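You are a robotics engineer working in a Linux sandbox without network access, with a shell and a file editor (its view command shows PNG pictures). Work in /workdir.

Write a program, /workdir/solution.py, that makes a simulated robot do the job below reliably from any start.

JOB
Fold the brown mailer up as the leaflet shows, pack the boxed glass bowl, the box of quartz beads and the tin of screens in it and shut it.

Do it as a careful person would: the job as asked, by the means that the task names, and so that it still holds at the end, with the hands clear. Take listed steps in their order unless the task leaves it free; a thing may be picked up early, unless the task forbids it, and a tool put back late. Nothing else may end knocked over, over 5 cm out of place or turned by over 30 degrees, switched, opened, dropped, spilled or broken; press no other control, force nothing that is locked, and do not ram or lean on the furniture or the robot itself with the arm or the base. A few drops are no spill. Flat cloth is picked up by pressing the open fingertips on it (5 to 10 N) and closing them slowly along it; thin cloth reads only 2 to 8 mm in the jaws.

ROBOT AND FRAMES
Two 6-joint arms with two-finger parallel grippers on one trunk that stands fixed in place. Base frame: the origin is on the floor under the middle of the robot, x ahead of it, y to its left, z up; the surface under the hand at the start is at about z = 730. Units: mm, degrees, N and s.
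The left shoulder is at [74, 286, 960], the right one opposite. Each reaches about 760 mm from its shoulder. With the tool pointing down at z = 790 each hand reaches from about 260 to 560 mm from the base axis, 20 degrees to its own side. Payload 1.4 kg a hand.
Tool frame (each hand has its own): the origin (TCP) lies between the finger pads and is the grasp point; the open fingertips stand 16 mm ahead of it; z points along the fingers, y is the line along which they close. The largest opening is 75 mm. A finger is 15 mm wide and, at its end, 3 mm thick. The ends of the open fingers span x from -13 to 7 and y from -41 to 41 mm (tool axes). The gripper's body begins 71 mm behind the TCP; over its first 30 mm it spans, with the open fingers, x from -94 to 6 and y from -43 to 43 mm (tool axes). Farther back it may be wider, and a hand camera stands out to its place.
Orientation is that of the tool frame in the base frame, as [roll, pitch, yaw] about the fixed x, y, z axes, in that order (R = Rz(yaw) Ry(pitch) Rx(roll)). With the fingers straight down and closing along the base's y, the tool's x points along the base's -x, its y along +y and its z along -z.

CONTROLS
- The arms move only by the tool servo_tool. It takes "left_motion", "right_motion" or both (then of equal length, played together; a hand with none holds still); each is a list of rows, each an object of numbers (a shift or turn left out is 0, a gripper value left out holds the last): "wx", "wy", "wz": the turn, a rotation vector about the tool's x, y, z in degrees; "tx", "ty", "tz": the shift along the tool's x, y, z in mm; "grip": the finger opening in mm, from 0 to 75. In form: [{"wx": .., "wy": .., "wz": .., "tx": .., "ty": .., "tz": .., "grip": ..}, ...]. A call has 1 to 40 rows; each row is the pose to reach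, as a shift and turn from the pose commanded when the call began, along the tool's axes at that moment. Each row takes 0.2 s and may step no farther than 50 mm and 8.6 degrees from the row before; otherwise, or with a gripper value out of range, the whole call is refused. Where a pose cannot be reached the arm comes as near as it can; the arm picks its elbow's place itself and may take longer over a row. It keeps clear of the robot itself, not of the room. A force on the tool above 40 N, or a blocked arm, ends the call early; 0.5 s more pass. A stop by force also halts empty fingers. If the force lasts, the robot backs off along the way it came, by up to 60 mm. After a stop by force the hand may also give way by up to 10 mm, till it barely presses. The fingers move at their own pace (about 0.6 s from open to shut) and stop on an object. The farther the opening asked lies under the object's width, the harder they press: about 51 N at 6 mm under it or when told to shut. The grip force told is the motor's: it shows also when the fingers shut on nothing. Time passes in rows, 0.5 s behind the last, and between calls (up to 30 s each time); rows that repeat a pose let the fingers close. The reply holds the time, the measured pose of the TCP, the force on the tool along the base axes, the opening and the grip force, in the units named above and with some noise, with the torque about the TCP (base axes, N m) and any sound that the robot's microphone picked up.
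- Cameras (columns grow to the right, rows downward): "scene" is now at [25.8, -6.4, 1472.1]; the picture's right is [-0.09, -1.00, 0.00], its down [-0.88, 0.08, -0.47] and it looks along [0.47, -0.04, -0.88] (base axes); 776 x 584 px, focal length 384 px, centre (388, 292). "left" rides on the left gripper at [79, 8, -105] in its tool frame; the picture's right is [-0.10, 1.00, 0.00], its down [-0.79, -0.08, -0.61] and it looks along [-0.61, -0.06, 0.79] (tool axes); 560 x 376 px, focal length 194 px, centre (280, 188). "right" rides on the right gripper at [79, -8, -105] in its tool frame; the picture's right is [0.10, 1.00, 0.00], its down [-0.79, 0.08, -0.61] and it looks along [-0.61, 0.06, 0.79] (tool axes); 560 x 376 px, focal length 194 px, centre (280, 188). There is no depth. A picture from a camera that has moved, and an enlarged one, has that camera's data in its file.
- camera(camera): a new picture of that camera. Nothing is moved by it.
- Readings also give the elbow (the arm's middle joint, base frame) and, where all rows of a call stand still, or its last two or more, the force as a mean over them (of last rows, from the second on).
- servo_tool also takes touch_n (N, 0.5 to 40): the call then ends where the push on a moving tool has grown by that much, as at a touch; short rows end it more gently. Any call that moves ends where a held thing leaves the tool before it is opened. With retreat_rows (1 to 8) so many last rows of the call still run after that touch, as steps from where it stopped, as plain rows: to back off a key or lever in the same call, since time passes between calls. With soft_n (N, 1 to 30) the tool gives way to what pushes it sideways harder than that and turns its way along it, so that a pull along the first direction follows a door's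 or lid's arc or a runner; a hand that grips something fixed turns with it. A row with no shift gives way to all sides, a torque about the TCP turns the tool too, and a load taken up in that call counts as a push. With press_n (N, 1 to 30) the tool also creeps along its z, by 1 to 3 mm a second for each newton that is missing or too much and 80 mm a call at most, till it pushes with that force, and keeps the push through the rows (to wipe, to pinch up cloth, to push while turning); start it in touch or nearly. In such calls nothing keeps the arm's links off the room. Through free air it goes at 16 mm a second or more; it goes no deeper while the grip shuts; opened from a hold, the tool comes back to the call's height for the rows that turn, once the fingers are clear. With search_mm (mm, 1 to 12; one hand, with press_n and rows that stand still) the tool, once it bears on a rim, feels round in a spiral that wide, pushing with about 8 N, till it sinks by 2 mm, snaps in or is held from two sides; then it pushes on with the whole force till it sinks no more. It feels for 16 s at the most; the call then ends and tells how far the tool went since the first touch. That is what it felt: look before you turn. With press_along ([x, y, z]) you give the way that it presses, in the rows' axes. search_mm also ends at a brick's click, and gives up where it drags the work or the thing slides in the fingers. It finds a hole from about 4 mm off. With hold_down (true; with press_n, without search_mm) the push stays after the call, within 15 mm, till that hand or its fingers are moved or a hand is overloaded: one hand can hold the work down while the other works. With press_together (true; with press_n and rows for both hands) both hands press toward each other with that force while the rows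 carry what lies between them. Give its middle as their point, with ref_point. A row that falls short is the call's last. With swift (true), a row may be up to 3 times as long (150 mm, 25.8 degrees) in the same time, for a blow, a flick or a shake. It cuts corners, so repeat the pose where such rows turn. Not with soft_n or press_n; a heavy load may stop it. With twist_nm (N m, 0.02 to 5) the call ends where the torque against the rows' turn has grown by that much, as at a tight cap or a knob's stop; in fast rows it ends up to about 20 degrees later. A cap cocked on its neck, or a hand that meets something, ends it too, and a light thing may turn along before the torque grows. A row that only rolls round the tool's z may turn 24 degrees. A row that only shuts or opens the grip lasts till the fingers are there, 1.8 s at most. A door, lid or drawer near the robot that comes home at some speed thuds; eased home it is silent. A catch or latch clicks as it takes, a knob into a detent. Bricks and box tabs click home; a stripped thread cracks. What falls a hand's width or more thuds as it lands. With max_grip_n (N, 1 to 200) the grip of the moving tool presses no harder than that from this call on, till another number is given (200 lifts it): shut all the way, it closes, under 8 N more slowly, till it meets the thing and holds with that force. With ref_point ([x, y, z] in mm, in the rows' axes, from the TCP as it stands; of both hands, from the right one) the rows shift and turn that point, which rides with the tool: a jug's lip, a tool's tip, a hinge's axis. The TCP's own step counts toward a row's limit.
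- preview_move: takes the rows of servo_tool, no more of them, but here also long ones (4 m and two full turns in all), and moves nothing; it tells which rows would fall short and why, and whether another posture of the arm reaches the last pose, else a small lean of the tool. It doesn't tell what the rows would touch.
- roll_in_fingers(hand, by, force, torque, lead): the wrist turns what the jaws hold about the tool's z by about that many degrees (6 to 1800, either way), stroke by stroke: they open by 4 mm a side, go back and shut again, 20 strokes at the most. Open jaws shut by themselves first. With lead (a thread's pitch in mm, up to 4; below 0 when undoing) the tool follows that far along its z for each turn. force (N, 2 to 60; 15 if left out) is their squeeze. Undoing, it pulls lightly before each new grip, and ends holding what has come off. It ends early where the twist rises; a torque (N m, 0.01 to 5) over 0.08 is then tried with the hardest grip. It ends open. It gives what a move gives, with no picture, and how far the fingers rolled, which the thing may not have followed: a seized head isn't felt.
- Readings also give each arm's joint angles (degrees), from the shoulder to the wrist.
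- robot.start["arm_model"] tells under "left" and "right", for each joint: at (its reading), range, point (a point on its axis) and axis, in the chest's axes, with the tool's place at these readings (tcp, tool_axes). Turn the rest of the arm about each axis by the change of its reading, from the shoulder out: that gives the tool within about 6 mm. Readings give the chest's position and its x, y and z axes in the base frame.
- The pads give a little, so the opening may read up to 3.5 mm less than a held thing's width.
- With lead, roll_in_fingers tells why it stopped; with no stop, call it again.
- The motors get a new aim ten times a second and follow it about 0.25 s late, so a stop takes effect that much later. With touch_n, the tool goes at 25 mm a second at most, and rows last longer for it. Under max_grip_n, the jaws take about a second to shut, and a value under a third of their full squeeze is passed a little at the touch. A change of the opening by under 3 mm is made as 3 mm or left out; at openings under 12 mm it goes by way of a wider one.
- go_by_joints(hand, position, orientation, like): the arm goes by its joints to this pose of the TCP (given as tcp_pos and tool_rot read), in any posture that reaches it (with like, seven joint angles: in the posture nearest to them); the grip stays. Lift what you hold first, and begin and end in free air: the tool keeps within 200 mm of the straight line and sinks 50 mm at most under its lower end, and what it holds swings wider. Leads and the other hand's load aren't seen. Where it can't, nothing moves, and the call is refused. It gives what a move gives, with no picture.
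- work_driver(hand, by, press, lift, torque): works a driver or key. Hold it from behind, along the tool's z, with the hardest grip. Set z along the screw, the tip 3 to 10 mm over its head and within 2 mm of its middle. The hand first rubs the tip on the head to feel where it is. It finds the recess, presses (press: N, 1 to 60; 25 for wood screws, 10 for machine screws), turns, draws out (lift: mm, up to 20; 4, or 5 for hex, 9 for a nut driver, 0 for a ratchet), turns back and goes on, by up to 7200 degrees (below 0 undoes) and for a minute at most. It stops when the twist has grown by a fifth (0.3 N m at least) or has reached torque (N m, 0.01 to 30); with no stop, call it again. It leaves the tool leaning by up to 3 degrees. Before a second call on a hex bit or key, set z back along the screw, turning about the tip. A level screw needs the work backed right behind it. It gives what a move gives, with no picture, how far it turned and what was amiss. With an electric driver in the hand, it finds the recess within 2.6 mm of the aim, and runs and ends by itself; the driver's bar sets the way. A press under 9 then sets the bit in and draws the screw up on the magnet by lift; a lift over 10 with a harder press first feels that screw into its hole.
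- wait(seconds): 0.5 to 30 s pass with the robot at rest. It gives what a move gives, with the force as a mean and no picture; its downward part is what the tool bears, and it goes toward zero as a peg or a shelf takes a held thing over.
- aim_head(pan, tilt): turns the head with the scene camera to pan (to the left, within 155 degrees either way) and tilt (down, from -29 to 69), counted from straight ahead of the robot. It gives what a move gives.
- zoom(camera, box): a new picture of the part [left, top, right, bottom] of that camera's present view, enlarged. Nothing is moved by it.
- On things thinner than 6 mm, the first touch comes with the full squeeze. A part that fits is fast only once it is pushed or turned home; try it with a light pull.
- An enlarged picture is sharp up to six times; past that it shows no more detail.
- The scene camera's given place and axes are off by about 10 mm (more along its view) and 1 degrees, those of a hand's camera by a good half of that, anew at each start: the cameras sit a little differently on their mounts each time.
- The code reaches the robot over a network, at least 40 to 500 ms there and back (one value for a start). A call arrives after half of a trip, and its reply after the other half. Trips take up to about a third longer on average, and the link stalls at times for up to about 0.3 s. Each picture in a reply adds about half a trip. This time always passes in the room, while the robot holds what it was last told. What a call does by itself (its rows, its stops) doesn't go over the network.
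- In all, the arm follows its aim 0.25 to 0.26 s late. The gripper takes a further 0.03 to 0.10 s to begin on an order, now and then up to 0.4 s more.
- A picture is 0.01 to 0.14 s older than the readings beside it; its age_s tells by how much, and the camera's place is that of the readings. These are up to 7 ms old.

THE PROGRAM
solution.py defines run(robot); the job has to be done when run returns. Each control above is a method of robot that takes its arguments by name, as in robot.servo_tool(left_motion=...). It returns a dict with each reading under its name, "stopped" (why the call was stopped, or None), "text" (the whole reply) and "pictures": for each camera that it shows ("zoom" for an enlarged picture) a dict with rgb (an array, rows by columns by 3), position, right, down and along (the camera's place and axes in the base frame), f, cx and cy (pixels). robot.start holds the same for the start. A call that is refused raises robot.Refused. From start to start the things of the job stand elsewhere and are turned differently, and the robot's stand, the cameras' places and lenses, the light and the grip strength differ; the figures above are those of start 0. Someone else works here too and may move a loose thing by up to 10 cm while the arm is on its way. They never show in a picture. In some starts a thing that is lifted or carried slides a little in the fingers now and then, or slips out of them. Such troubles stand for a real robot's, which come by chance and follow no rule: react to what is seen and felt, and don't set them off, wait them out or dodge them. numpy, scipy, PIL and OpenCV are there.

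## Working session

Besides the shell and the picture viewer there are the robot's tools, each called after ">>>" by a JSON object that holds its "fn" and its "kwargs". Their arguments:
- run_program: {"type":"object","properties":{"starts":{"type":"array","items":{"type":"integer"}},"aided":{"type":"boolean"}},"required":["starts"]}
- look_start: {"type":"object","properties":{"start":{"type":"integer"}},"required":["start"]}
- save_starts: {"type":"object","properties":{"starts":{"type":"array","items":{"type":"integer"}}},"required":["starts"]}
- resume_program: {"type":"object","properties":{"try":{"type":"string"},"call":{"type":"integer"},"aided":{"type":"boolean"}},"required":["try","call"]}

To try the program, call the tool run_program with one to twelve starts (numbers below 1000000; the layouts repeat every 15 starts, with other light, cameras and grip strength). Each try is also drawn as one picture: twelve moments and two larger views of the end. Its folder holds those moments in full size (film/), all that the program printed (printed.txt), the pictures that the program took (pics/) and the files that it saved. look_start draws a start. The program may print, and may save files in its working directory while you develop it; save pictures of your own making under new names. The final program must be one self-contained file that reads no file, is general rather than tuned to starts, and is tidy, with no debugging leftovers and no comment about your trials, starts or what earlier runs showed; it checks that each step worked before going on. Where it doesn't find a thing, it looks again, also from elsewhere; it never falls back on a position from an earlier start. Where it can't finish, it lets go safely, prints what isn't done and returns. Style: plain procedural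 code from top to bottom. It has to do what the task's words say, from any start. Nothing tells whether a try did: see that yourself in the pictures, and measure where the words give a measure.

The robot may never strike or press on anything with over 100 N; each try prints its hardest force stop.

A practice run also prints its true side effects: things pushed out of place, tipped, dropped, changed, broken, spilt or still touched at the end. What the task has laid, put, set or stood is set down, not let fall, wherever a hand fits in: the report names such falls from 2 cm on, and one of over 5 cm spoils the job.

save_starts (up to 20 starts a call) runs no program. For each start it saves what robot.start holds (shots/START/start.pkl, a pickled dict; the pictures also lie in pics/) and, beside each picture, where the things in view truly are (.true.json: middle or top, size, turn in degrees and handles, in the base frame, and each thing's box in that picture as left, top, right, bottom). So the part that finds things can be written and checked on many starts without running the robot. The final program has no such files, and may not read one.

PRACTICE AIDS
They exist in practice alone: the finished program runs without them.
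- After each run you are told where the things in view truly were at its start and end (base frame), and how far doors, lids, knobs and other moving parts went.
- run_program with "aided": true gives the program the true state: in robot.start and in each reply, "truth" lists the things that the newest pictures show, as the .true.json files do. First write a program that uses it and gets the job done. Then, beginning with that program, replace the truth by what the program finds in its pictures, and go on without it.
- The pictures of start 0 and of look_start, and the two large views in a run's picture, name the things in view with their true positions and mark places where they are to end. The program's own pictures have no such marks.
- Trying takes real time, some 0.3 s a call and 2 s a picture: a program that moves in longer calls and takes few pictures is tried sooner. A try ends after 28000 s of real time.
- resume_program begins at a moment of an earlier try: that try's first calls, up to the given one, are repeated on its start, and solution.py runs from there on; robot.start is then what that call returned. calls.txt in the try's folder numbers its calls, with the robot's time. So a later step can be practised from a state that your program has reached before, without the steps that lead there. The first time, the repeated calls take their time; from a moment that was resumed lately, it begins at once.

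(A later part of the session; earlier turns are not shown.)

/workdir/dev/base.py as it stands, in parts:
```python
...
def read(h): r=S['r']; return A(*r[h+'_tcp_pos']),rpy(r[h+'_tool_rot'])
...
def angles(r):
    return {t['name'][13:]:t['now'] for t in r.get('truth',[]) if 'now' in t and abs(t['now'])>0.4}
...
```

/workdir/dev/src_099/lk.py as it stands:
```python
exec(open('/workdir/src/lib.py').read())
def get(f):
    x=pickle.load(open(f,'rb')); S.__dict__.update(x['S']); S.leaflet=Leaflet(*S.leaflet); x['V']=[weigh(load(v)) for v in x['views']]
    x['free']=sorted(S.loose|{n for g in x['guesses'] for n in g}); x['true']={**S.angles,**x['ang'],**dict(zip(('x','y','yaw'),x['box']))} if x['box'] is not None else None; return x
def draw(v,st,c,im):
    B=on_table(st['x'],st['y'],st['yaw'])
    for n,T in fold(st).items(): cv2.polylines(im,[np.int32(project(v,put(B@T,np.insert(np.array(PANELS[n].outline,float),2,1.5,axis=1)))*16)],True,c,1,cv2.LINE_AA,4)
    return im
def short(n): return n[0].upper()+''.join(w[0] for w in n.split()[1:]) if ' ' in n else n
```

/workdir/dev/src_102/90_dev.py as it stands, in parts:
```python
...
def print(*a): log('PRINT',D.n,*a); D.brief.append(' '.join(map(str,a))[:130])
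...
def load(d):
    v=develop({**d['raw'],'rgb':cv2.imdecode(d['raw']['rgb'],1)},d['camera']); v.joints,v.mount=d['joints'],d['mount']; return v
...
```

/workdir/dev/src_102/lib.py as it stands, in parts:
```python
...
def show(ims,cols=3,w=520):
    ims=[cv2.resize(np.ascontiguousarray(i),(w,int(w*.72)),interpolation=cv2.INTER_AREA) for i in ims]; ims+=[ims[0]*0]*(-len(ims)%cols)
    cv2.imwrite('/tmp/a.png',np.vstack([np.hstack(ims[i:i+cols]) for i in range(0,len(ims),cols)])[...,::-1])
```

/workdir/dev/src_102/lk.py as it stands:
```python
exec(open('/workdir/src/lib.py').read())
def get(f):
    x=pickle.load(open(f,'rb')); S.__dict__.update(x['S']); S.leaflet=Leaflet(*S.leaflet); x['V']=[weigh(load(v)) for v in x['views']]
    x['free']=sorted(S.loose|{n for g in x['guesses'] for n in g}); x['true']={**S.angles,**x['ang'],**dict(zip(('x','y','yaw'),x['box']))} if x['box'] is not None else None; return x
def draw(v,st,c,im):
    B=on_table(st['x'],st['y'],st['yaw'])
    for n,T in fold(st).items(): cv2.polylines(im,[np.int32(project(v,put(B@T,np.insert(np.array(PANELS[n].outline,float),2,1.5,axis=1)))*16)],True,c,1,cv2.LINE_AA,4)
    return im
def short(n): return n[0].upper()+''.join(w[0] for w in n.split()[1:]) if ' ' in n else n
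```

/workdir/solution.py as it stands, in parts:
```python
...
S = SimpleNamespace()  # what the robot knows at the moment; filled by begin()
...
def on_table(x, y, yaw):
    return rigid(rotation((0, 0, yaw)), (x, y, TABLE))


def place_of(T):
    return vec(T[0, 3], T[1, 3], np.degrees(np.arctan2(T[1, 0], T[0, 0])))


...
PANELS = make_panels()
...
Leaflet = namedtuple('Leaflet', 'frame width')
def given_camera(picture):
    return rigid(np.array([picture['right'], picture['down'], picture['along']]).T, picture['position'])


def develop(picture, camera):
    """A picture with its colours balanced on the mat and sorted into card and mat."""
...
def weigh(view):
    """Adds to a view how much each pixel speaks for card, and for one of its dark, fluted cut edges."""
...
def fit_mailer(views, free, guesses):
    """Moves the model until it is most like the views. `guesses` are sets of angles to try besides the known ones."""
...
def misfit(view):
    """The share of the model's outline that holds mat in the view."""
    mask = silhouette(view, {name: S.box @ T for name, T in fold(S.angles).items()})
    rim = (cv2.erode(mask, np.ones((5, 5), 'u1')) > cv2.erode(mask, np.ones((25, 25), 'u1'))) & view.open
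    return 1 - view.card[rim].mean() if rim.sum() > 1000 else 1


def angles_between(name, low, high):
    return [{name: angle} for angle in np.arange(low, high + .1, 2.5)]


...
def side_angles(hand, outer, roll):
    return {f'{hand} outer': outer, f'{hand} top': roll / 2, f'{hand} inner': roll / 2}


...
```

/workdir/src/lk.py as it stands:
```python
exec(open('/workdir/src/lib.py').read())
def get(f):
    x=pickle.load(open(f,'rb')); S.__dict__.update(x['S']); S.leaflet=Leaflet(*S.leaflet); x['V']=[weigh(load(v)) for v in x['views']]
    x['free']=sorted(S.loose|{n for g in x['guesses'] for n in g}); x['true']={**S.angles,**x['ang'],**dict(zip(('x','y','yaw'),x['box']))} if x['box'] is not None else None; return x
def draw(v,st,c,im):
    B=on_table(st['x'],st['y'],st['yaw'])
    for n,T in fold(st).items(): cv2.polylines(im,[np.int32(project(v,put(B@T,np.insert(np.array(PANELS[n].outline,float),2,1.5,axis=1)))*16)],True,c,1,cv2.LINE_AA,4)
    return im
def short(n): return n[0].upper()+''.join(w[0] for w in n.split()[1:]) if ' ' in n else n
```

View /workdir/pics/sheet.png

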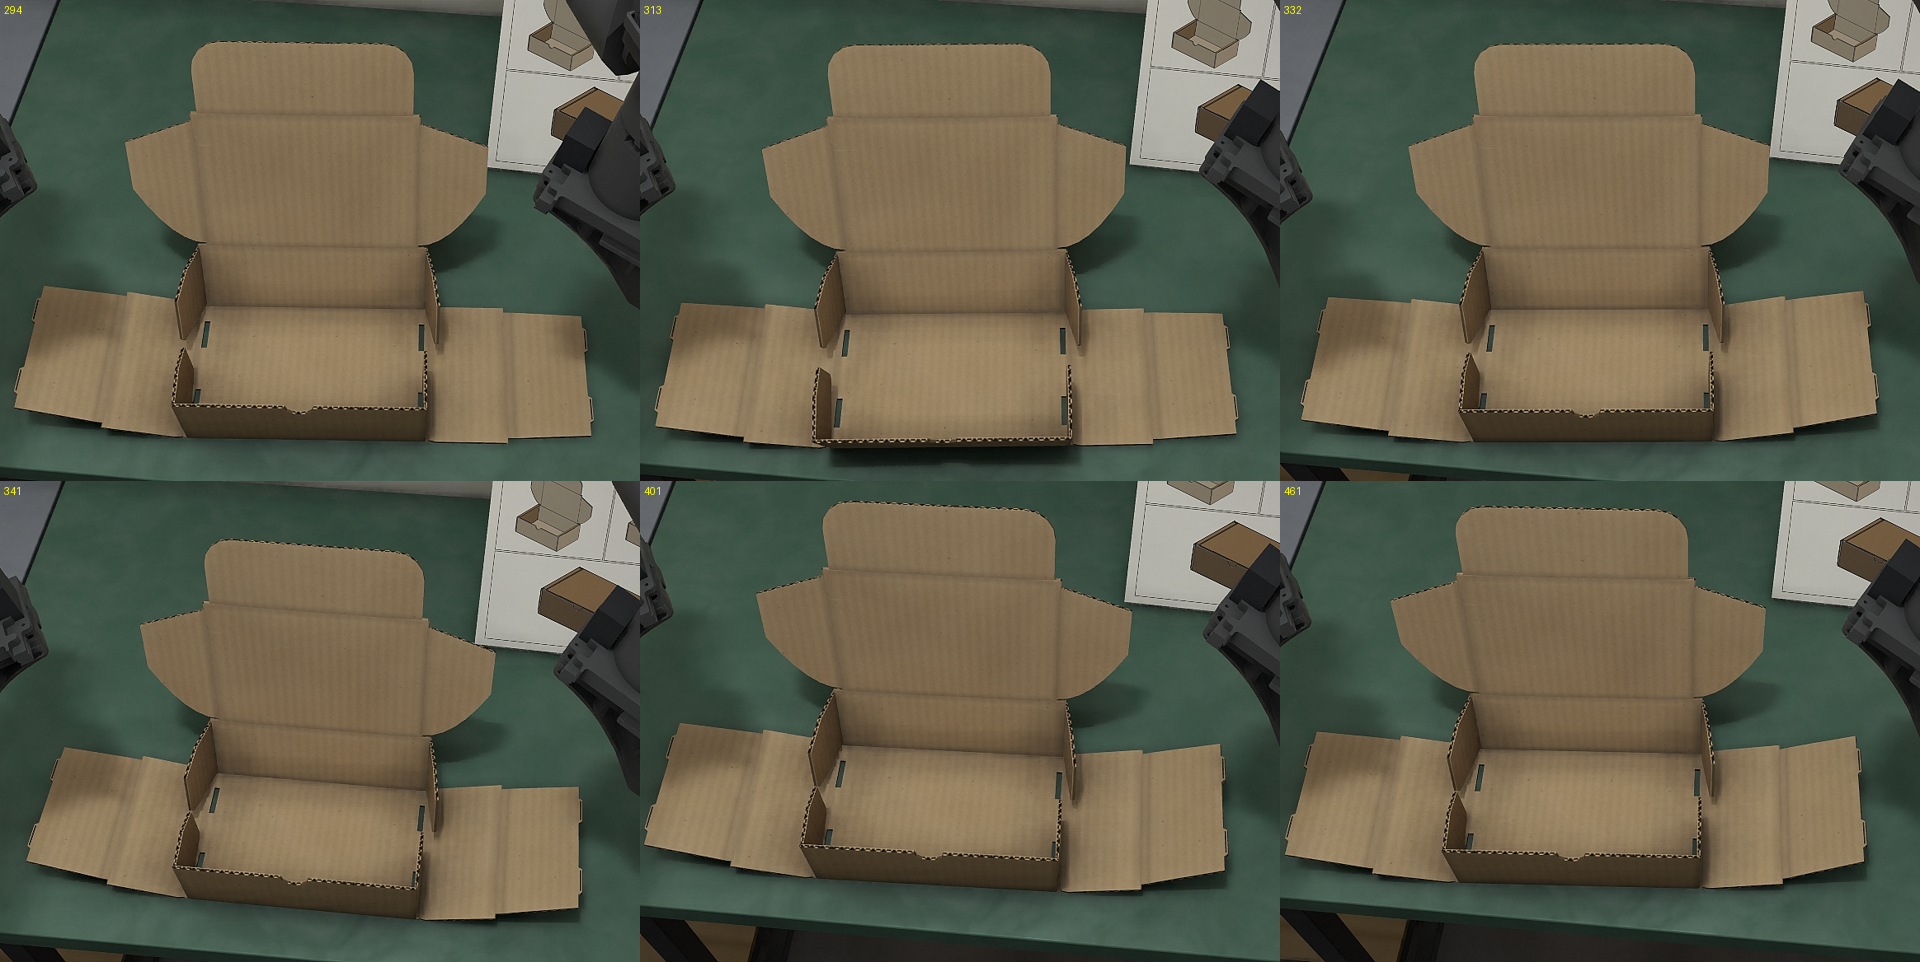

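```bash
cd /workdir; sed -n '/^# -* pictures/,/^# -* the room/p' solution.py; sed -n '/^# -* watching the mailer/,/^def fit_mailer/p' solution.py; cat src/lib.py; sed -n 90,200p src/90_dev.py; cat src/95_exp.py
```

```text
# ---------------------------------------------------------------------------------------------- pictures

MAP_STEP, MAP_CORNER, MAP_SIZE = 3, vec(120, -720), (310, 500)
Leaflet = namedtuple('Leaflet', 'frame width')


def given_camera(picture):
    return rigid(np.array([picture['right'], picture['down'], picture['along']]).T, picture['position'])


def develop(picture, camera):
    """A picture with its colours balanced on the mat and sorted into card and mat."""
    rgb = cv2.GaussianBlur(picture['rgb'].astype('f4'), (0, 0), .8) + 4
    red, blue = np.log(rgb[..., 0] / rgb[..., 1]), np.log(rgb[..., 2] / rgb[..., 1])
    green = (red < -.12) & (red > -.42) & (blue < -.02) & (blue > -.35)
    if green.mean() > .01:
        red_cast, blue_cast = np.median(red[green]) + .23, np.median(blue[green]) + .14
        rgb = rgb / np.exp([red_cast, 0, blue_cast]).astype('f4')
        red, blue = red - red_cast, blue - blue_cast
    return SimpleNamespace(rgb=rgb, red=red, blue=blue, camera=camera, given=given_camera(picture), f=picture['f'],
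                           centre=vec(picture['cx'], picture['cy']) - .5,
                           card=((red > .08) & (blue < -.12) & (blue > -.62)).astype('f4'),
                           mat=((red < -.12) & (red > -.45) & (blue < 0)).astype('f4'))


def project(view, points, camera=None):
    camera = view.camera if camera is None else camera
    local = (np.asarray(points, float) - camera[:3, 3]) @ camera[:3, :3]
    return local[..., :2] / np.maximum(local[..., 2:], 1) * view.f + view.centre


def back_project(view, pixels, z):
    rays = np.insert((np.asarray(pixels, float) - view.centre) / view.f, 2, 1, axis=-1) @ view.camera[:3, :3].T
    return view.camera[:3, 3] + rays * (z - view.camera[2, 3]) / rays[..., 2:]


def sample(image, pixels, outside=0):
    return map_coordinates(image, [pixels[..., 1], pixels[..., 0]], order=1, cval=outside)


def scene_view():
    picture = call('camera', camera='scene')['pictures']['scene']
    S.overview = develop(picture, S.scene_error @ given_camera(picture))
    return S.overview


def close_view(points):
    """An enlarged picture of the head camera that holds these points."""
    pixels = project(S.overview, points, S.scene_error @ S.overview.given)
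    size = vec(*S.overview.card.shape[::-1])
    span = size * np.clip((np.ptp(pixels, axis=0) / size).max(), 1 / 6, 1)
    corner = np.clip((pixels.min(axis=0) + pixels.max(axis=0) - span) / 2, 0, size - span)
    picture = call('zoom', camera='scene', box=[*map(float, corner), *map(float, corner + span)])['pictures']['zoom']
    return develop(picture, S.scene_error @ given_camera(picture))


def hand_picture(hand, picture):
    view = develop(picture, None)
    view.joints = read_joints(hand)
    view.mount = inverse(arm_at(hand, view.joints).tool) @ view.given
    view.camera = true_arm(hand, view.joints).tool @ view.mount @ nudge(S.error[hand][12:])
    return view


def hand_view(hand):
    wait(.5)
    return hand_picture(hand, call('camera', camera=hand)['pictures'][hand])


def table_map(view, image):
    """The image as seen from straight above: rows go along x, columns along y."""
    cells = np.indices(MAP_SIZE).transpose(1, 2, 0) * MAP_STEP + MAP_CORNER
    return sample(image, project(view, np.insert(cells, 2, TABLE, axis=-1)))


def map_points(mask):
    return np.float32(np.argwhere(mask) * MAP_STEP + MAP_CORNER)


def largest_patch(mask):
    count, labels, stats, _ = cv2.connectedComponentsWithStats(mask.astype('u1'))
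    return labels == 1 + stats[1:, cv2.CC_STAT_AREA].argmax() if count > 1 else mask


def opened(mask, size):
    return cv2.morphologyEx(mask.astype('u1'), cv2.MORPH_OPEN, np.ones((size, size), 'u1')) > 0


# ---------------------------------------------------------------------------------------------- the room
# ---------------------------------------------------------------------------------------------- watching the mailer

def cut_edges():
    """For each panel, points on the middle of its cut edges and their normals."""
    edges = {}
    for name, panel in PANELS.items():
        points, normals = border(panel.outline, 4)
        free = depth_in_blank(points + normals * .6) < 0
        edges[name] = np.insert(points[free], 2, CARD / 2, axis=1), np.insert(normals[free], 2, 0, axis=1)
    return edges


CUT_EDGES = cut_edges()
PANEL_SOLIDS = {name: np.array([(*p, z) for z in (0, CARD) for p in panel.outline]) for name, panel in PANELS.items()}
PANEL_BOUNDS = np.array([(np.min(p.outline, axis=0), np.max(p.outline, axis=0)) for p in PANELS.values()])
DEGREES_PER_MM = {'back': .35, 'lid': .45, 'left outer': .6, 'right outer': .6}


def arms_in(view):
    mask = np.zeros(view.card.shape, 'u1')
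    for hand in HANDS:
        balls = present_balls(hand)
        depths = (balls[:, :3] - view.camera[:3, 3]) @ view.camera[:3, 2]
        for pixel, depth, radius in zip(project(view, balls[:, :3]), depths, balls[:, 3]):
            if depth > 45 and np.abs(pixel).max() < 5000:
                cv2.circle(mask, (int(pixel[0]), int(pixel[1])), int((radius * 1.15 + 3) * view.f / depth), 1, -1)
    return mask > 0


def leaflet_in(view):
    """The pixels that have the leaflet, with its brown drawings, behind them."""
    mask, half = np.zeros(view.card.shape, 'u1'), S.leaflet.width / 2
    corners = put(S.leaflet.frame, [(0, half, 0), (0, -half, 0), (193, -half, 265), (193, half, 265)])
    if ((corners - view.camera[:3, 3]) @ view.camera[:3, 2]).min() > 50:
        cv2.fillConvexPoly(mask, np.int32(project(view, corners)), 1)
    return mask > 0


def weigh(view):
    """Adds to a view how much each pixel speaks for card, and for one of its dark, fluted cut edges."""
    view.scale = np.linalg.norm(S.box[:3, 3] - view.camera[:3, 3]) / view.f
    brightness = view.rgb[..., 0]
    evidence = np.clip((view.red + .02) / .1, -1, 1)
    evidence[(view.red > -.12) & ((view.blue > -.1) | (view.blue < -.7))] = -.3
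    on_leaflet = leaflet_in(view)
    evidence[on_leaflet] = np.minimum(evidence[on_leaflet], 0)
    view.open = ~arms_in(view)
    view.evidence = evidence * np.where(view.open | (view.card + view.mat > 0), 1, 0).astype('f4')
    kernel = np.ones((2 * round(3 / view.scale) + 1,) * 2, 'u1')
    around = cv2.morphologyEx(brightness, cv2.MORPH_CLOSE, kernel)
    speckle = np.sqrt(np.abs(cv2.cornerMinEigenVal(np.log(brightness), 2 * round(1.5 / view.scale) + 1))) / view.scale
    fluted = np.clip((1 - brightness / around) / .3, 0, 1) + np.clip((speckle - .07) / .4, 0, .5)
    fluted *= cv2.blur(view.card, kernel.shape) > .3
    view.fluted = (cv2.GaussianBlur(fluted, (0, 0), 1 / view.scale) - .15) * view.open
    return view


def silhouette(view, frames):
    mask = np.zeros(view.card.shape, 'u1')
    for name, T in frames.items():
        corners = np.int32(np.clip(project(view, put(T, PANEL_SOLIDS[name])), -4000, 4000) * 16)
        cv2.fillConvexPoly(mask, cv2.convexHull(corners), 1, shift=4)
    return mask


def edge_support(view, frames):
    """How much of the cut edges in sight the picture bears out; edges that overlap in it share their support."""
    points = np.vstack([put(T, CUT_EDGES[name][0]) for name, T in frames.items()])
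    normals = np.vstack([CUT_EDGES[name][1] @ T[:3, :3].T for name, T in frames.items()])
    eye = view.camera[:3, 3]
    facing = np.clip(((eye - points) * normals).sum(axis=1) / np.linalg.norm(eye - points, axis=1) / .3, 0, 1)
    points, facing = points[facing > 0], facing[facing > 0]
    stack = np.array(list(frames.values()))
    local = (np.r_[[eye], points] - stack[:, None, :3, 3]) @ stack[:, :3, :3] - (0, 0, CARD / 2)
    eyes, local = local[:, :1], local[:, 1:]
    crossing = local + (eyes - local) * (local[..., 2:] / (local[..., 2:] - eyes[..., 2:] + 1e-9))
    hidden = ((local[..., 2] * eyes[..., 2] < 0) & (np.abs(local[..., 2]) > 1)
              & ((crossing[..., :2] > PANEL_BOUNDS[:, :1]) & (crossing[..., :2] < PANEL_BOUNDS[:, 1:])).all(axis=2))
    pixels, facing = project(view, points[~hidden.any(axis=0)]), facing[~hidden.any(axis=0)]
    crowding = np.exp(-cdist(pixels, pixels, 'sqeuclidean') * view.scale ** 2 / 8) @ facing
    return 5 * (sample(view.fluted, pixels) * facing / np.maximum(crowding, 1)).sum()


def likeness(views, state):
    box = on_table(state['x'], state['y'], state['yaw'])
    frames = {name: box @ T for name, T in fold(state).items()}
    total = 0
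    for view in views:
        mask = silhouette(view, frames)
        total += cv2.mean(view.evidence, mask)[0] * cv2.countNonZero(mask) * view.scale ** 2
        total += 8 * edge_support(view, frames)
    return total


def fit_mailer(views, free, guesses):
import glob,time,pickle,json,sys
for f in sorted(glob.glob('/workdir/src/[1-8]*.py')): exec(compile(open(f).read(),f,'exec'))
np.set_printoptions(precision=1,suppress=True,linewidth=200)
def load(d):
    raw={**d['raw'],'rgb':cv2.imdecode(d['raw']['rgb'],1)}; v=develop(raw,d['camera']); v.joints,v.mount,v.raw=d['joints'],d['mount'],raw; return v
def show(ims,cols=3,w=520):
    ims=[cv2.resize(np.ascontiguousarray(i),(w,int(w*.72)),interpolation=cv2.INTER_AREA) for i in ims]; ims+=[ims[0]*0]*(-len(ims)%cols)
    cv2.imwrite('/tmp/a.png',np.vstack([np.hstack(ims[i:i+cols]) for i in range(0,len(ims),cols)])[...,::-1])
    if e is not None and np.abs(e).max()>3.5:
        keep(f'item{D.n}',dict(S=snap(),view=light(D.views[-1]),name=name,true=p-e))
        if D.help: p=S.items[name]=p-e
    return p
_item_in=item_in
def item_in(view,name,near=None):
    p=_item_in(view,name,near)
    if getattr(view,'joints',None) is not None:
        log('HANDITEM',D.n,name,p,item_err(name,p) if p is not None and name in D.things else None); keep(f'hand{D.n}',dict(S=snap(),view=light(view),name=name,near=near,true=world(D.things[name][[0,1,3]]) if name in D.things else None))
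    return p
_begin=begin
def begin(robot):
    if not D.skip: return _begin(robot)
    S.robot,S.reply=robot,robot.start; S.__dict__.update(angles={n:0 for n in PANELS},loose=set(),clicks=0)
def keep_at(*a):
    if not D.skip: _keep_at(*a)
def get_ready():
    if not D.skip: _get_ready()
_ear_push=ear_push
def ear_push(*a,**k): return None if D.skip else _ear_push(*a,**k)
def achieve(what,act,done,*a,**k):
    if D.skip:
        if what!=D.skip[1]: return
        c=pickle.load(open(f'/workdir/runs/{D.skip[0]}/at {what}.pkl','rb')); r=S.reply; S.__dict__.update(c['S']); S.reply=r; S.leaflet=Leaflet(*S.leaflet); D.__dict__.update(c['D']); D.skip=None
        S.overview=load(pickle.load(open(c['ov'],'rb')) if isinstance(c['ov'],str) else c['ov'])
    if what==D.stop: raise Unfinished('(dev stop) '+what)
    keep('at '+what,dict(S=snap(),D={k:D.__dict__[k] for k in('n','ang','box','things','T0','tilt') if k in D.__dict__},ov=light(S.overview)))
    D.what=what; n=[0]; log('STEP',D.n,what,f"clock {S.reply['clock']:.0f} real {time.time()-D.t0:.0f} cpu {time.process_time():.0f}",place_of(S.box))
    def act2(): n[0]+=1; log('TRY',n[0],what); act()
    _achieve(what,act2,done,*a,**k)
    if n[0]>1: D.brief.append(f'{what} x{n[0]}')
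def run(robot):
    try: _run(robot)
    except Exception: log(traceback.format_exc()); D.brief.append(traceback.format_exc()[-300:])
    log('END',D.n,f"clock {S.reply['clock']:.0f} real {time.time()-D.t0:.0f} cpu {time.process_time():.0f}",{short(k):round(v) for k,v in D.ang.items()})
    builtins.print(' | '.join(D.brief[-2:]))
D.help=False
D.skip=('099_start60','slide the blank within reach'); D.stop='raise the back wall'
def get_ready():
    achieve('slide the blank within reach', slide_blank, lambda last: prising_room(place_of(S.box)) > (-4 if last else 0), tries=6)
_play=play
def play(paths,step=30,**o):
    try: _play(paths,step,**o)
    finally:
        if sys._getframe(1).f_code.co_name=='slide_blank':
            log('SLIDE',D.n,'goal',sys._getframe(1).f_locals['goal'],*[(h,(arm_at(h,read_joints(h)).tool-S.aim[h])[:3,3],S.reply[h+'_ft_force']) for h in paths],state())
```

```bash
cd /workdir; grep -h -A22 "TRY 1 lock the right" runs/099_start70/log.txt | cut -c1-170; grep -h -A16 "TRY 1 crease the right" runs/099_start70/log.txt | cut -c1-170;  grep -h -B3 "STEP.*lock the right" runs/09[09]_start*/log.txt | grep LOOK | cut -c1-150
```

```text
TRY 1 lock the right side wall
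280 hold_down:1173 r [-10 -10   3] e [-1  1  2] F [-1  0  3] w0.0/38  
281 hold_down:1174 r [-10 -10   3] e [-3 -3 -3] F [-1  0 18] w0.0/39  
283 take_lid:1202 l [116  84 134] e [ 0  1 -1] F [6 2 0] w49.6/0  
284 take_lid:1203 l [ 67  84 145] e [ 2 -1 -2] F [3 1 0] w2.2/50 back=86 
285 close_right_side:1592 l [ 54  84 145] e [ 2  1 -4] F [ 5 -1  5] w2.2/50 Ro=14 back=90 lid=3 
286 lift_off:1178 r [-10 -10  10] e [ 0  0 -1] F [ 6  6 -3] w0.0/38  
287 lift_off:1179 r [-10 -10  20] e [ 0  1 -1] F [ 0  0 -3] w0.0/39  
288 close_right_side:1595 r [-35 -70 130] e [ 1  0 -3] F [ 1  1 -2] w0.0/39  
290 roll_side_wall:1546 r [ -10 -217   24] e [ 0 -5 -1] F [-1 -5  2] w0.0/39  box[411 118   5] 
291 roll_side_wall:1547 r [ -28 -105  117] e [ 0  3 -1] F [ 0 -1 -3] w10.0/0 Ri=7 Rt=8 Ro=81 Rbe=89 Lw=1 lid=4 box[411 121   5] 
292 roll_side_wall:1549 r [-28 -71  26] e [3 4 5] F [ 0 -1  4] w31.6/1 Ri=48 Rt=99 Ro=90 Lw=-0 box[412 118   6] 
293 seat_side_wall:1566 r [-28 -95  32] e [0 1 0] F [1 2 0] w8.6/50 Ri=106 Rt=74 box[410 118   6] 
294 seat_side_wall:1568 r [-28 -95  32] e [1 1 0] F [-4 -3 -1] w9.2/8  
   ! 295 heard: click, click
295 seat_side_wall:1570 r [-28 -95  14] e [1 1 5] F [ 0 -1  6] w9.6/3 Ri=99 Rt=82 
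296 seat_side_wall:1571 r [-28 -95  22] e [ 0 -1 -2] F [ 1  1 -2] w26.4/0  
297 seat_side_wall:1574 r [-28 -95  26] e [ 0  1 -2] F [ 0  0 -2] w30.4/0  
298 seat_side_wall:1575 r [-43 -95  94] e [ 0  0 -2] F [ 0 -1 -3] w30.4/0  
300 press_side_wall:1582 r [-15 -93  72] e [-1 -1  2] F [-6 -6  1] w0.0/34  
301 press_side_wall:1583 r [-15 -93  66] e [-6 -2 -5] F [-1  2 27] w0.0/33 Ri=92 Rt=88 
302 press_side_wall:1584 r [-35 -93 100] e [ 1  2 -2] F [ 5  5 -2] w0.0/33  
303 leave_lid:1209 l [ 62  84 145] e [1 1 1] F [-5 -1  0] w45.2/0 lid=1 
TRY 1 crease the right side wall
263 hold_down:1173 r [ -10 -128    3] e [ 2 -1  1] F [-1 -1  2] w0.0/38  
264 hold_down:1174 r [ -10 -128    3] e [ 1 -1 -3] F [-3 -1 12] w0.0/38  
266 break_side_crease:1506 l [-63  55  42] e [0 1 1] F [0 1 2] w36.0/0  
267 break_side_crease:1507 l [-65  55  42] e [2 0 1] F [4 0 0] w2.6/50 front=90 
268 break_side_crease:1509 l [-65   2 124] e [ 2 -1  1] F [-4  6  1] w2.6/50 Ro=36 box[414  97   5]t36 
270 break_side_crease:1511 l [-65  38  82] e [3 0 1] F [1 0 2] w2.6/49 Ro=16 box[412 112   5]t16 
271 lift_off:1178 r [ -10 -128   10] e [ 0  0 -1] F [-1  0 -1] w0.0/38  
272 lift_off:1179 r [ -10 -128   25] e [0 0 0] F [-1 -1  0] w0.0/39  
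273 break_side_crease:1513 r [ -10 -188   85] e [ 0 -2 -4] F [-1  2 -3] w0.0/38  
274 break_side_crease:1514 l [-63  55  42] e [ 0  1 -1] F [ 4 -1 -1] w35.6/0 front=88 box[411 115   6] 
275 break_side_crease:1515 l [-63  95  92] e [ 0  1 -2] F [-2 -1 -2] w35.6/0  
LOOK 11 278 ok e [ 0.2  0.1 -0.4] front=88-0 back=67+1 Lfe=87+2 Lbe=81+0 Lo=15-2 Rfe=90-1 Rbe=79-1 Ro=16+1 2s 
STEP 278 lock the right side wall clock 740 real 1532 cpu 42 [411.  115.    5.8]
TRY 1 lock the right side wall
280 hold_down:1173 r [-10 -10   3] e [-1  1  2] F [-1  0  3] w0.0/38  
281 hold_down:1174 r [-10 -10   3] e [-3 -3 -3] F [-1  0 18] w0.0/39  
LOOK 13 291 ok e [ 0.5 -0.3  0.7] front=91-0 back=68+1 Lfe=87+0 Lbe=78-0 Lo=15+0 Rfe=86+0 Rbe=83+0 Ro=16-2 1s 
LOOK 14 289 ok e [ 0.1  0.3 -0.1] front=89-0 back=66+1 Lfe=86+0 Lbe=81+0 Lo=16+0 Rfe=86+0 Rbe=85-1 Ro=16-1 1s 
LOOK 13 292 ok e [ 0.5 -0.4  0.6] front=89-1 back=66+1 Lfe=86-1 Lbe=81-1 Lo=15+0 Rfe=86+2 Rbe=82+1 Ro=16-2 1s 
LOOK 16 319 ok e [ 0.5  1.  -0.4] front=90-0 back=65+2 Lfe=86+1 Lbe=79+1 Lo=15+0 Lw=10-10 Rfe=88-1 Rbe=84-2 Ro=16-1 1s 
LOOK 16 332 ok e [ 0.3  0.3 -0.3] front=90+0 back=66+1 Lfe=86+0 Lbe=81-0 Lo=16-0 Rfe=87+0 Rbe=83+0 Ro=16+0 1s 
LOOK 11 258 ok e [ 1.4 -1.1 -0.7] front=88-1 back=64+1 Lfe=87-0 Lbe=82-1 Lo=15-1 Rfe=87+0 Rbe=82+0 Ro=17-1 1s 
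LOOK 11 256 ok e [ 0.3 -1.3 -0.5] front=89-1 back=66+1 Lfe=87+0 Lbe=81-1 Lo=15-0 Rfe=85-1 Rbe=83-0 Ro=16-1 1s 
LOOK 14 303 ok e [-0.   1.2 -0.2] front=89-1 back=67+1 Lfe=87+1 Lbe=80+0 Lo=15-1 Rfe=87-0 Rbe=83+0 Ro=16-1 1s 
LOOK 11 265 ok e [ 1.  -0.1  0.1] front=89-0 back=67+1 Lfe=86+1 Lbe=81+0 Lo=15-0 Rfe=88-0 Rbe=84-0 Ro=16-1 1s 
LOOK 12 283 ok e [ 0.7 -0.2  0.5] front=89+0 back=67+1 Lfe=86+0 Lbe=79+0 Lo=16+1 Rfe=87+0 Rbe=82-0 Ro=17-1 1s 
LOOK 11 264 ok e [-0.1  0.6  0.1] front=85+0 back=66+1 Lfe=86+1 Lbe=83+0 Lo=16-0 Rfe=85-0 Rbe=86-0 Ro=16+1 1s 
LOOK 10 254 ok e [-0.4 -0.1 -0.3] front=89-0 back=68+1 Lfe=87+1 Lbe=80-0 Lo=16-1 Rfe=87-0 Rbe=84+0 Ro=16-0 1s 
LOOK 14 301 ok e [-0.5  0.3  0.1] front=88+0 back=66+1 Lfe=86-0 Lbe=82-0 Lo=14+1 Rfe=88+1 Rbe=82-0 Ro=16+0 2s 
LOOK 12 264 ok e [0.  0.1 0.2] front=88-0 back=68+1 Lfe=86-0 Lbe=82-0 Lo=15-0 Rfe=87+0 Rbe=83+0 Ro=16-1 2s 
LOOK 14 289 ok e [ 0.8  0.5 -0.8] front=88-1 back=74+1 Lfe=85+2 Lbe=82+0 Lo=16-2 Rfe=88-1 Rbe=82-1 Ro=16-1 1s 
LOOK 13 291 ok e [ 0.5  1.1 -0.6] front=90-0 back=67+1 Lfe=87+1 Lbe=80+0 Lo=15-1 Rfe=84-0 Rbe=82+0 Ro=16-1 2s 
LOOK 18 355 ok e [0.4 0.6 0. ] front=87-1 back=67+1 Lfe=87+1 Lbe=81+0 Lo=15-2 Rfe=94+0 Rbe=77-0 Ro=16-1 2s 
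LOOK 16 322 ok e [1.5 0.6 0.1] front=88-0 back=67+1 Lfe=85+0 Lbe=81-0 Lo=16-1 Rfe=89+1 Rbe=80+0 Ro=16-0 2s 
LOOK 11 264 ok e [ 0.2 -0.9  0. ] front=89-1 back=67+1 Lfe=87+1 Lbe=81-0 Lo=16-1 Rfe=86-0 Rbe=83-0 Ro=17-2 2s 
LOOK 11 278 ok e [ 0.2  0.1 -0.4] front=88-0 back=67+1 Lfe=87+2 Lbe=81+0 Lo=15-2 Rfe=90-1 Rbe=79-1 Ro=16+1 2s 
LOOK 12 275 ok e [0.8 0.  0.3] front=89-0 back=66+1 Lfe=85+1 Lbe=80+1 Lo=16-1 Rfe=85-1 Rbe=84-1 Ro=16-0 2s 
LOOK 13 300 ok e [0.4 0.5 0.7] front=88-1 back=66+1 Lfe=86-0 Lbe=82-0 Lo=16+0 Rfe=88+1 Rbe=83-0 Ro=16-2 2s 
LOOK 11 264 ok e [ 0.1 -0.   0.3] front=89+0 back=67+1 Lfe=84-1 Lbe=80-1 Lo=16+2 Rfe=85+1 Rbe=82+1 Ro=16-0 2s 
LOOK 10 255 ok e [ 0.2 -0.3 -0.6] front=84-1 back=67+2 Lfe=86+1 Lbe=83-0 Lo=15-2 Rfe=86+0 Rbe=84+0 Ro=16-0 2s 
```

```bash
cd /workdir; cat > dev/off100.py <<'E'
exec(open('/workdir/src/lk.py').read())
from PIL import Image
def pic(run,n):
    j=json.load(open(f'runs/{run}/pics/{n}.json')); j['rgb']=np.array(Image.open(f'runs/{run}/pics/{n}.png').convert('RGB'))
    for k in('position','right','down','along'): j[k]=np.array(j[k],float)
    return j
def arms_in(view): return np.zeros(view.card.shape,bool)
run='103_start100'
S.leaflet=Leaflet(on_table(628,-221,-2),420)
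S.angles={n:0 for n in PANELS if n!='floor'}; S.angles.update({'front':88,'back':67,'left front ear':86,'left back ear':81,'right front ear':86,'right back ear':82,'left outer':16})
S.loose={'front','back','left front ear','left back ear','right front ear','right back ear','left outer'}
S.box=on_table(405,115,0); ims=[]
for n,g in (('294',angles_between('left outer',0,30)),('313',angles_between('right outer',0,30)),('332',angles_between('right outer',0,30)),('341',()),('401',1),('461',1),('521',1)):
    if n=='313': S.loose.add('right outer')
    if n in('313','332'): S.angles['right outer']=16
    if g==1:
        g=[side_angles('right', outer, roll) for outer in (16, *range(40, 91, 10)) for roll in range(0, 181, 20)]; S.angles.update(side_angles('right',89.5,180)); S.angles['back']=90
    p=pic(run,n+'_zoom'); v=weigh(develop(p,given_camera(p)))
    free=sorted(S.loose|{k for x in g for k in x})
    st=fit_mailer([v],free,g); S.box=on_table(st['x'],st['y'],st['yaw']); S.angles.update({k:st[k] for k in free})
    print(n,place_of(S.box),*[f'{short(k)}={st[k]:.0f}' for k in free],round(misfit(v),2))
    ims.append(draw(v,st,(255,0,0),p['rgb'].copy()))
show(ims[:6],3,640)
E
python3 dev/off100.py; sed -n '/^def play/,/^def pose/p' solution.py; sed -n '/^def travel/,/^# ---/p' solution.py
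```

```text
294 [417.5 115.    3.3] back=67 front=88 Lbe=80 Lfe=86 Lo=18 Rbe=80 Rfe=90 0.02
313 [409.5 115.    5.1] back=66 front=70 Lbe=79 Lfe=86 Lo=15 Rbe=80 Rfe=92 Ro=0 0.0
332 [405.  113.    4.6] back=66 front=67 Lbe=78 Lfe=88 Lo=14 Rbe=81 Rfe=90 Ro=15 0.0
341 [417.  109.5  -1.4] back=75 front=66 Lbe=78 Lfe=89 Lo=14 Rbe=80 Rfe=90 Ro=15 0.0
401 [412.  116.5   0.7] back=76 front=66 Lbe=79 Lfe=90 Lo=14 Rbe=80 Rfe=90 Ri=6 Ro=12 Rt=6 0.0
461 [404.  123.5   2.5] back=75 front=68 Lbe=80 Lfe=90 Lo=15 Rbe=80 Rfe=90 Ri=8 Ro=15 Rt=0 0.02
521 [397.  131.5   4.6] back=76 front=68 Lbe=80 Lfe=91 Lo=13 Rbe=80 Rfe=89 Ri=5 Ro=15 Rt=2 0.01
def play(paths, step=30, **options):
    """Takes one or both tools through their (commanded frame, opening) pairs, in rows of at most `step` mm."""
    rows, last = [], dict(S.aim)
    for stops in zip(*paths.values()):
        changes = [inverse(last[hand]) @ T for hand, (T, _) in zip(paths, stops)]
        count = int(max(max(np.linalg.norm(change[:3, 3]) / step, np.linalg.norm(rotation_vector(change[:3, :3])) / 8.2)
                        for change in changes)) + 1
        rows += [{hand: (between(last[hand], T, (i + 1) / count), width) for hand, (T, width) in zip(paths, stops)}
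                 for i in range(count)]
        last.update({hand: T for hand, (T, _) in zip(paths, stops)})
    for first in range(0, len(rows), 40):
        batch = rows[first:first + 40]
        motions = {hand + '_motion': [row_for(hand, *row[hand]) for row in batch] for hand in paths}
        reply = call('servo_tool', **motions, **options)
        S.aim.update({hand: batch[-1][hand][0] for hand in paths})
        S.aim_exact.update({hand: False for hand in paths if 'press_n' in options})
        if reply['stopped'] and 'held thing' not in reply['stopped']:
            for hand in HANDS:
                take_reading_as_aim(hand)
            raise Trouble(f'the arm was stopped: {reply["stopped"]}')
        if reply['stopped'] or any('hand out of reach' in key for key in reply):
            for hand in paths:
                take_reading_as_aim(hand)
            return


def lean(towards, tilt, camera):
    """Tool axes of a hand that leans by `tilt` towards a heading, with its camera at another heading."""
    R = rotation(heading(towards + 90) * tilt)
    return axes_from(-R[:, 2], R @ heading(camera))


def pose(R, point, width=0, force=None, tip=TIP):
def travel(hand, p):
    """To a pose by a way that keeps clear of everything known."""
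    check_empty(hand)
    start = np.clip(joints_of(hand, S.aim[hand]), JOINT_LOW + 1.5, JOINT_HIGH - 1.5)
    swing(hand, find_way(hand, start, joints_for(hand, p), max(p.width, jaws(hand) * bool(S.carried))), p.width)


def standby_pose(hand):
    s = SIDE[hand]
    return pose(lean(s * 90, 10, s * 120), (-30, s * 235, 160))


def stand_by(*hands):
    """Beside the mailer, where the hands hide nothing of it and their cameras see it from both sides."""
    for hand in hands or HANDS:
        travel(hand, standby_pose(hand))
        if not S.aim_exact[hand]:
            renew_aim(hand)


def parked(hand):
    """Far to the side and high up, out of the head camera's view."""
    return rigid(lean(0, 0, SIDE[hand] * 130), (250, SIDE[hand] * 520, 1000))


def park(hand):
    travel(hand, Pose(inverse(S.box) @ parked(hand), 0, TIP, None))


# ---------------------------------------------------------------------------------------------- pictures
```

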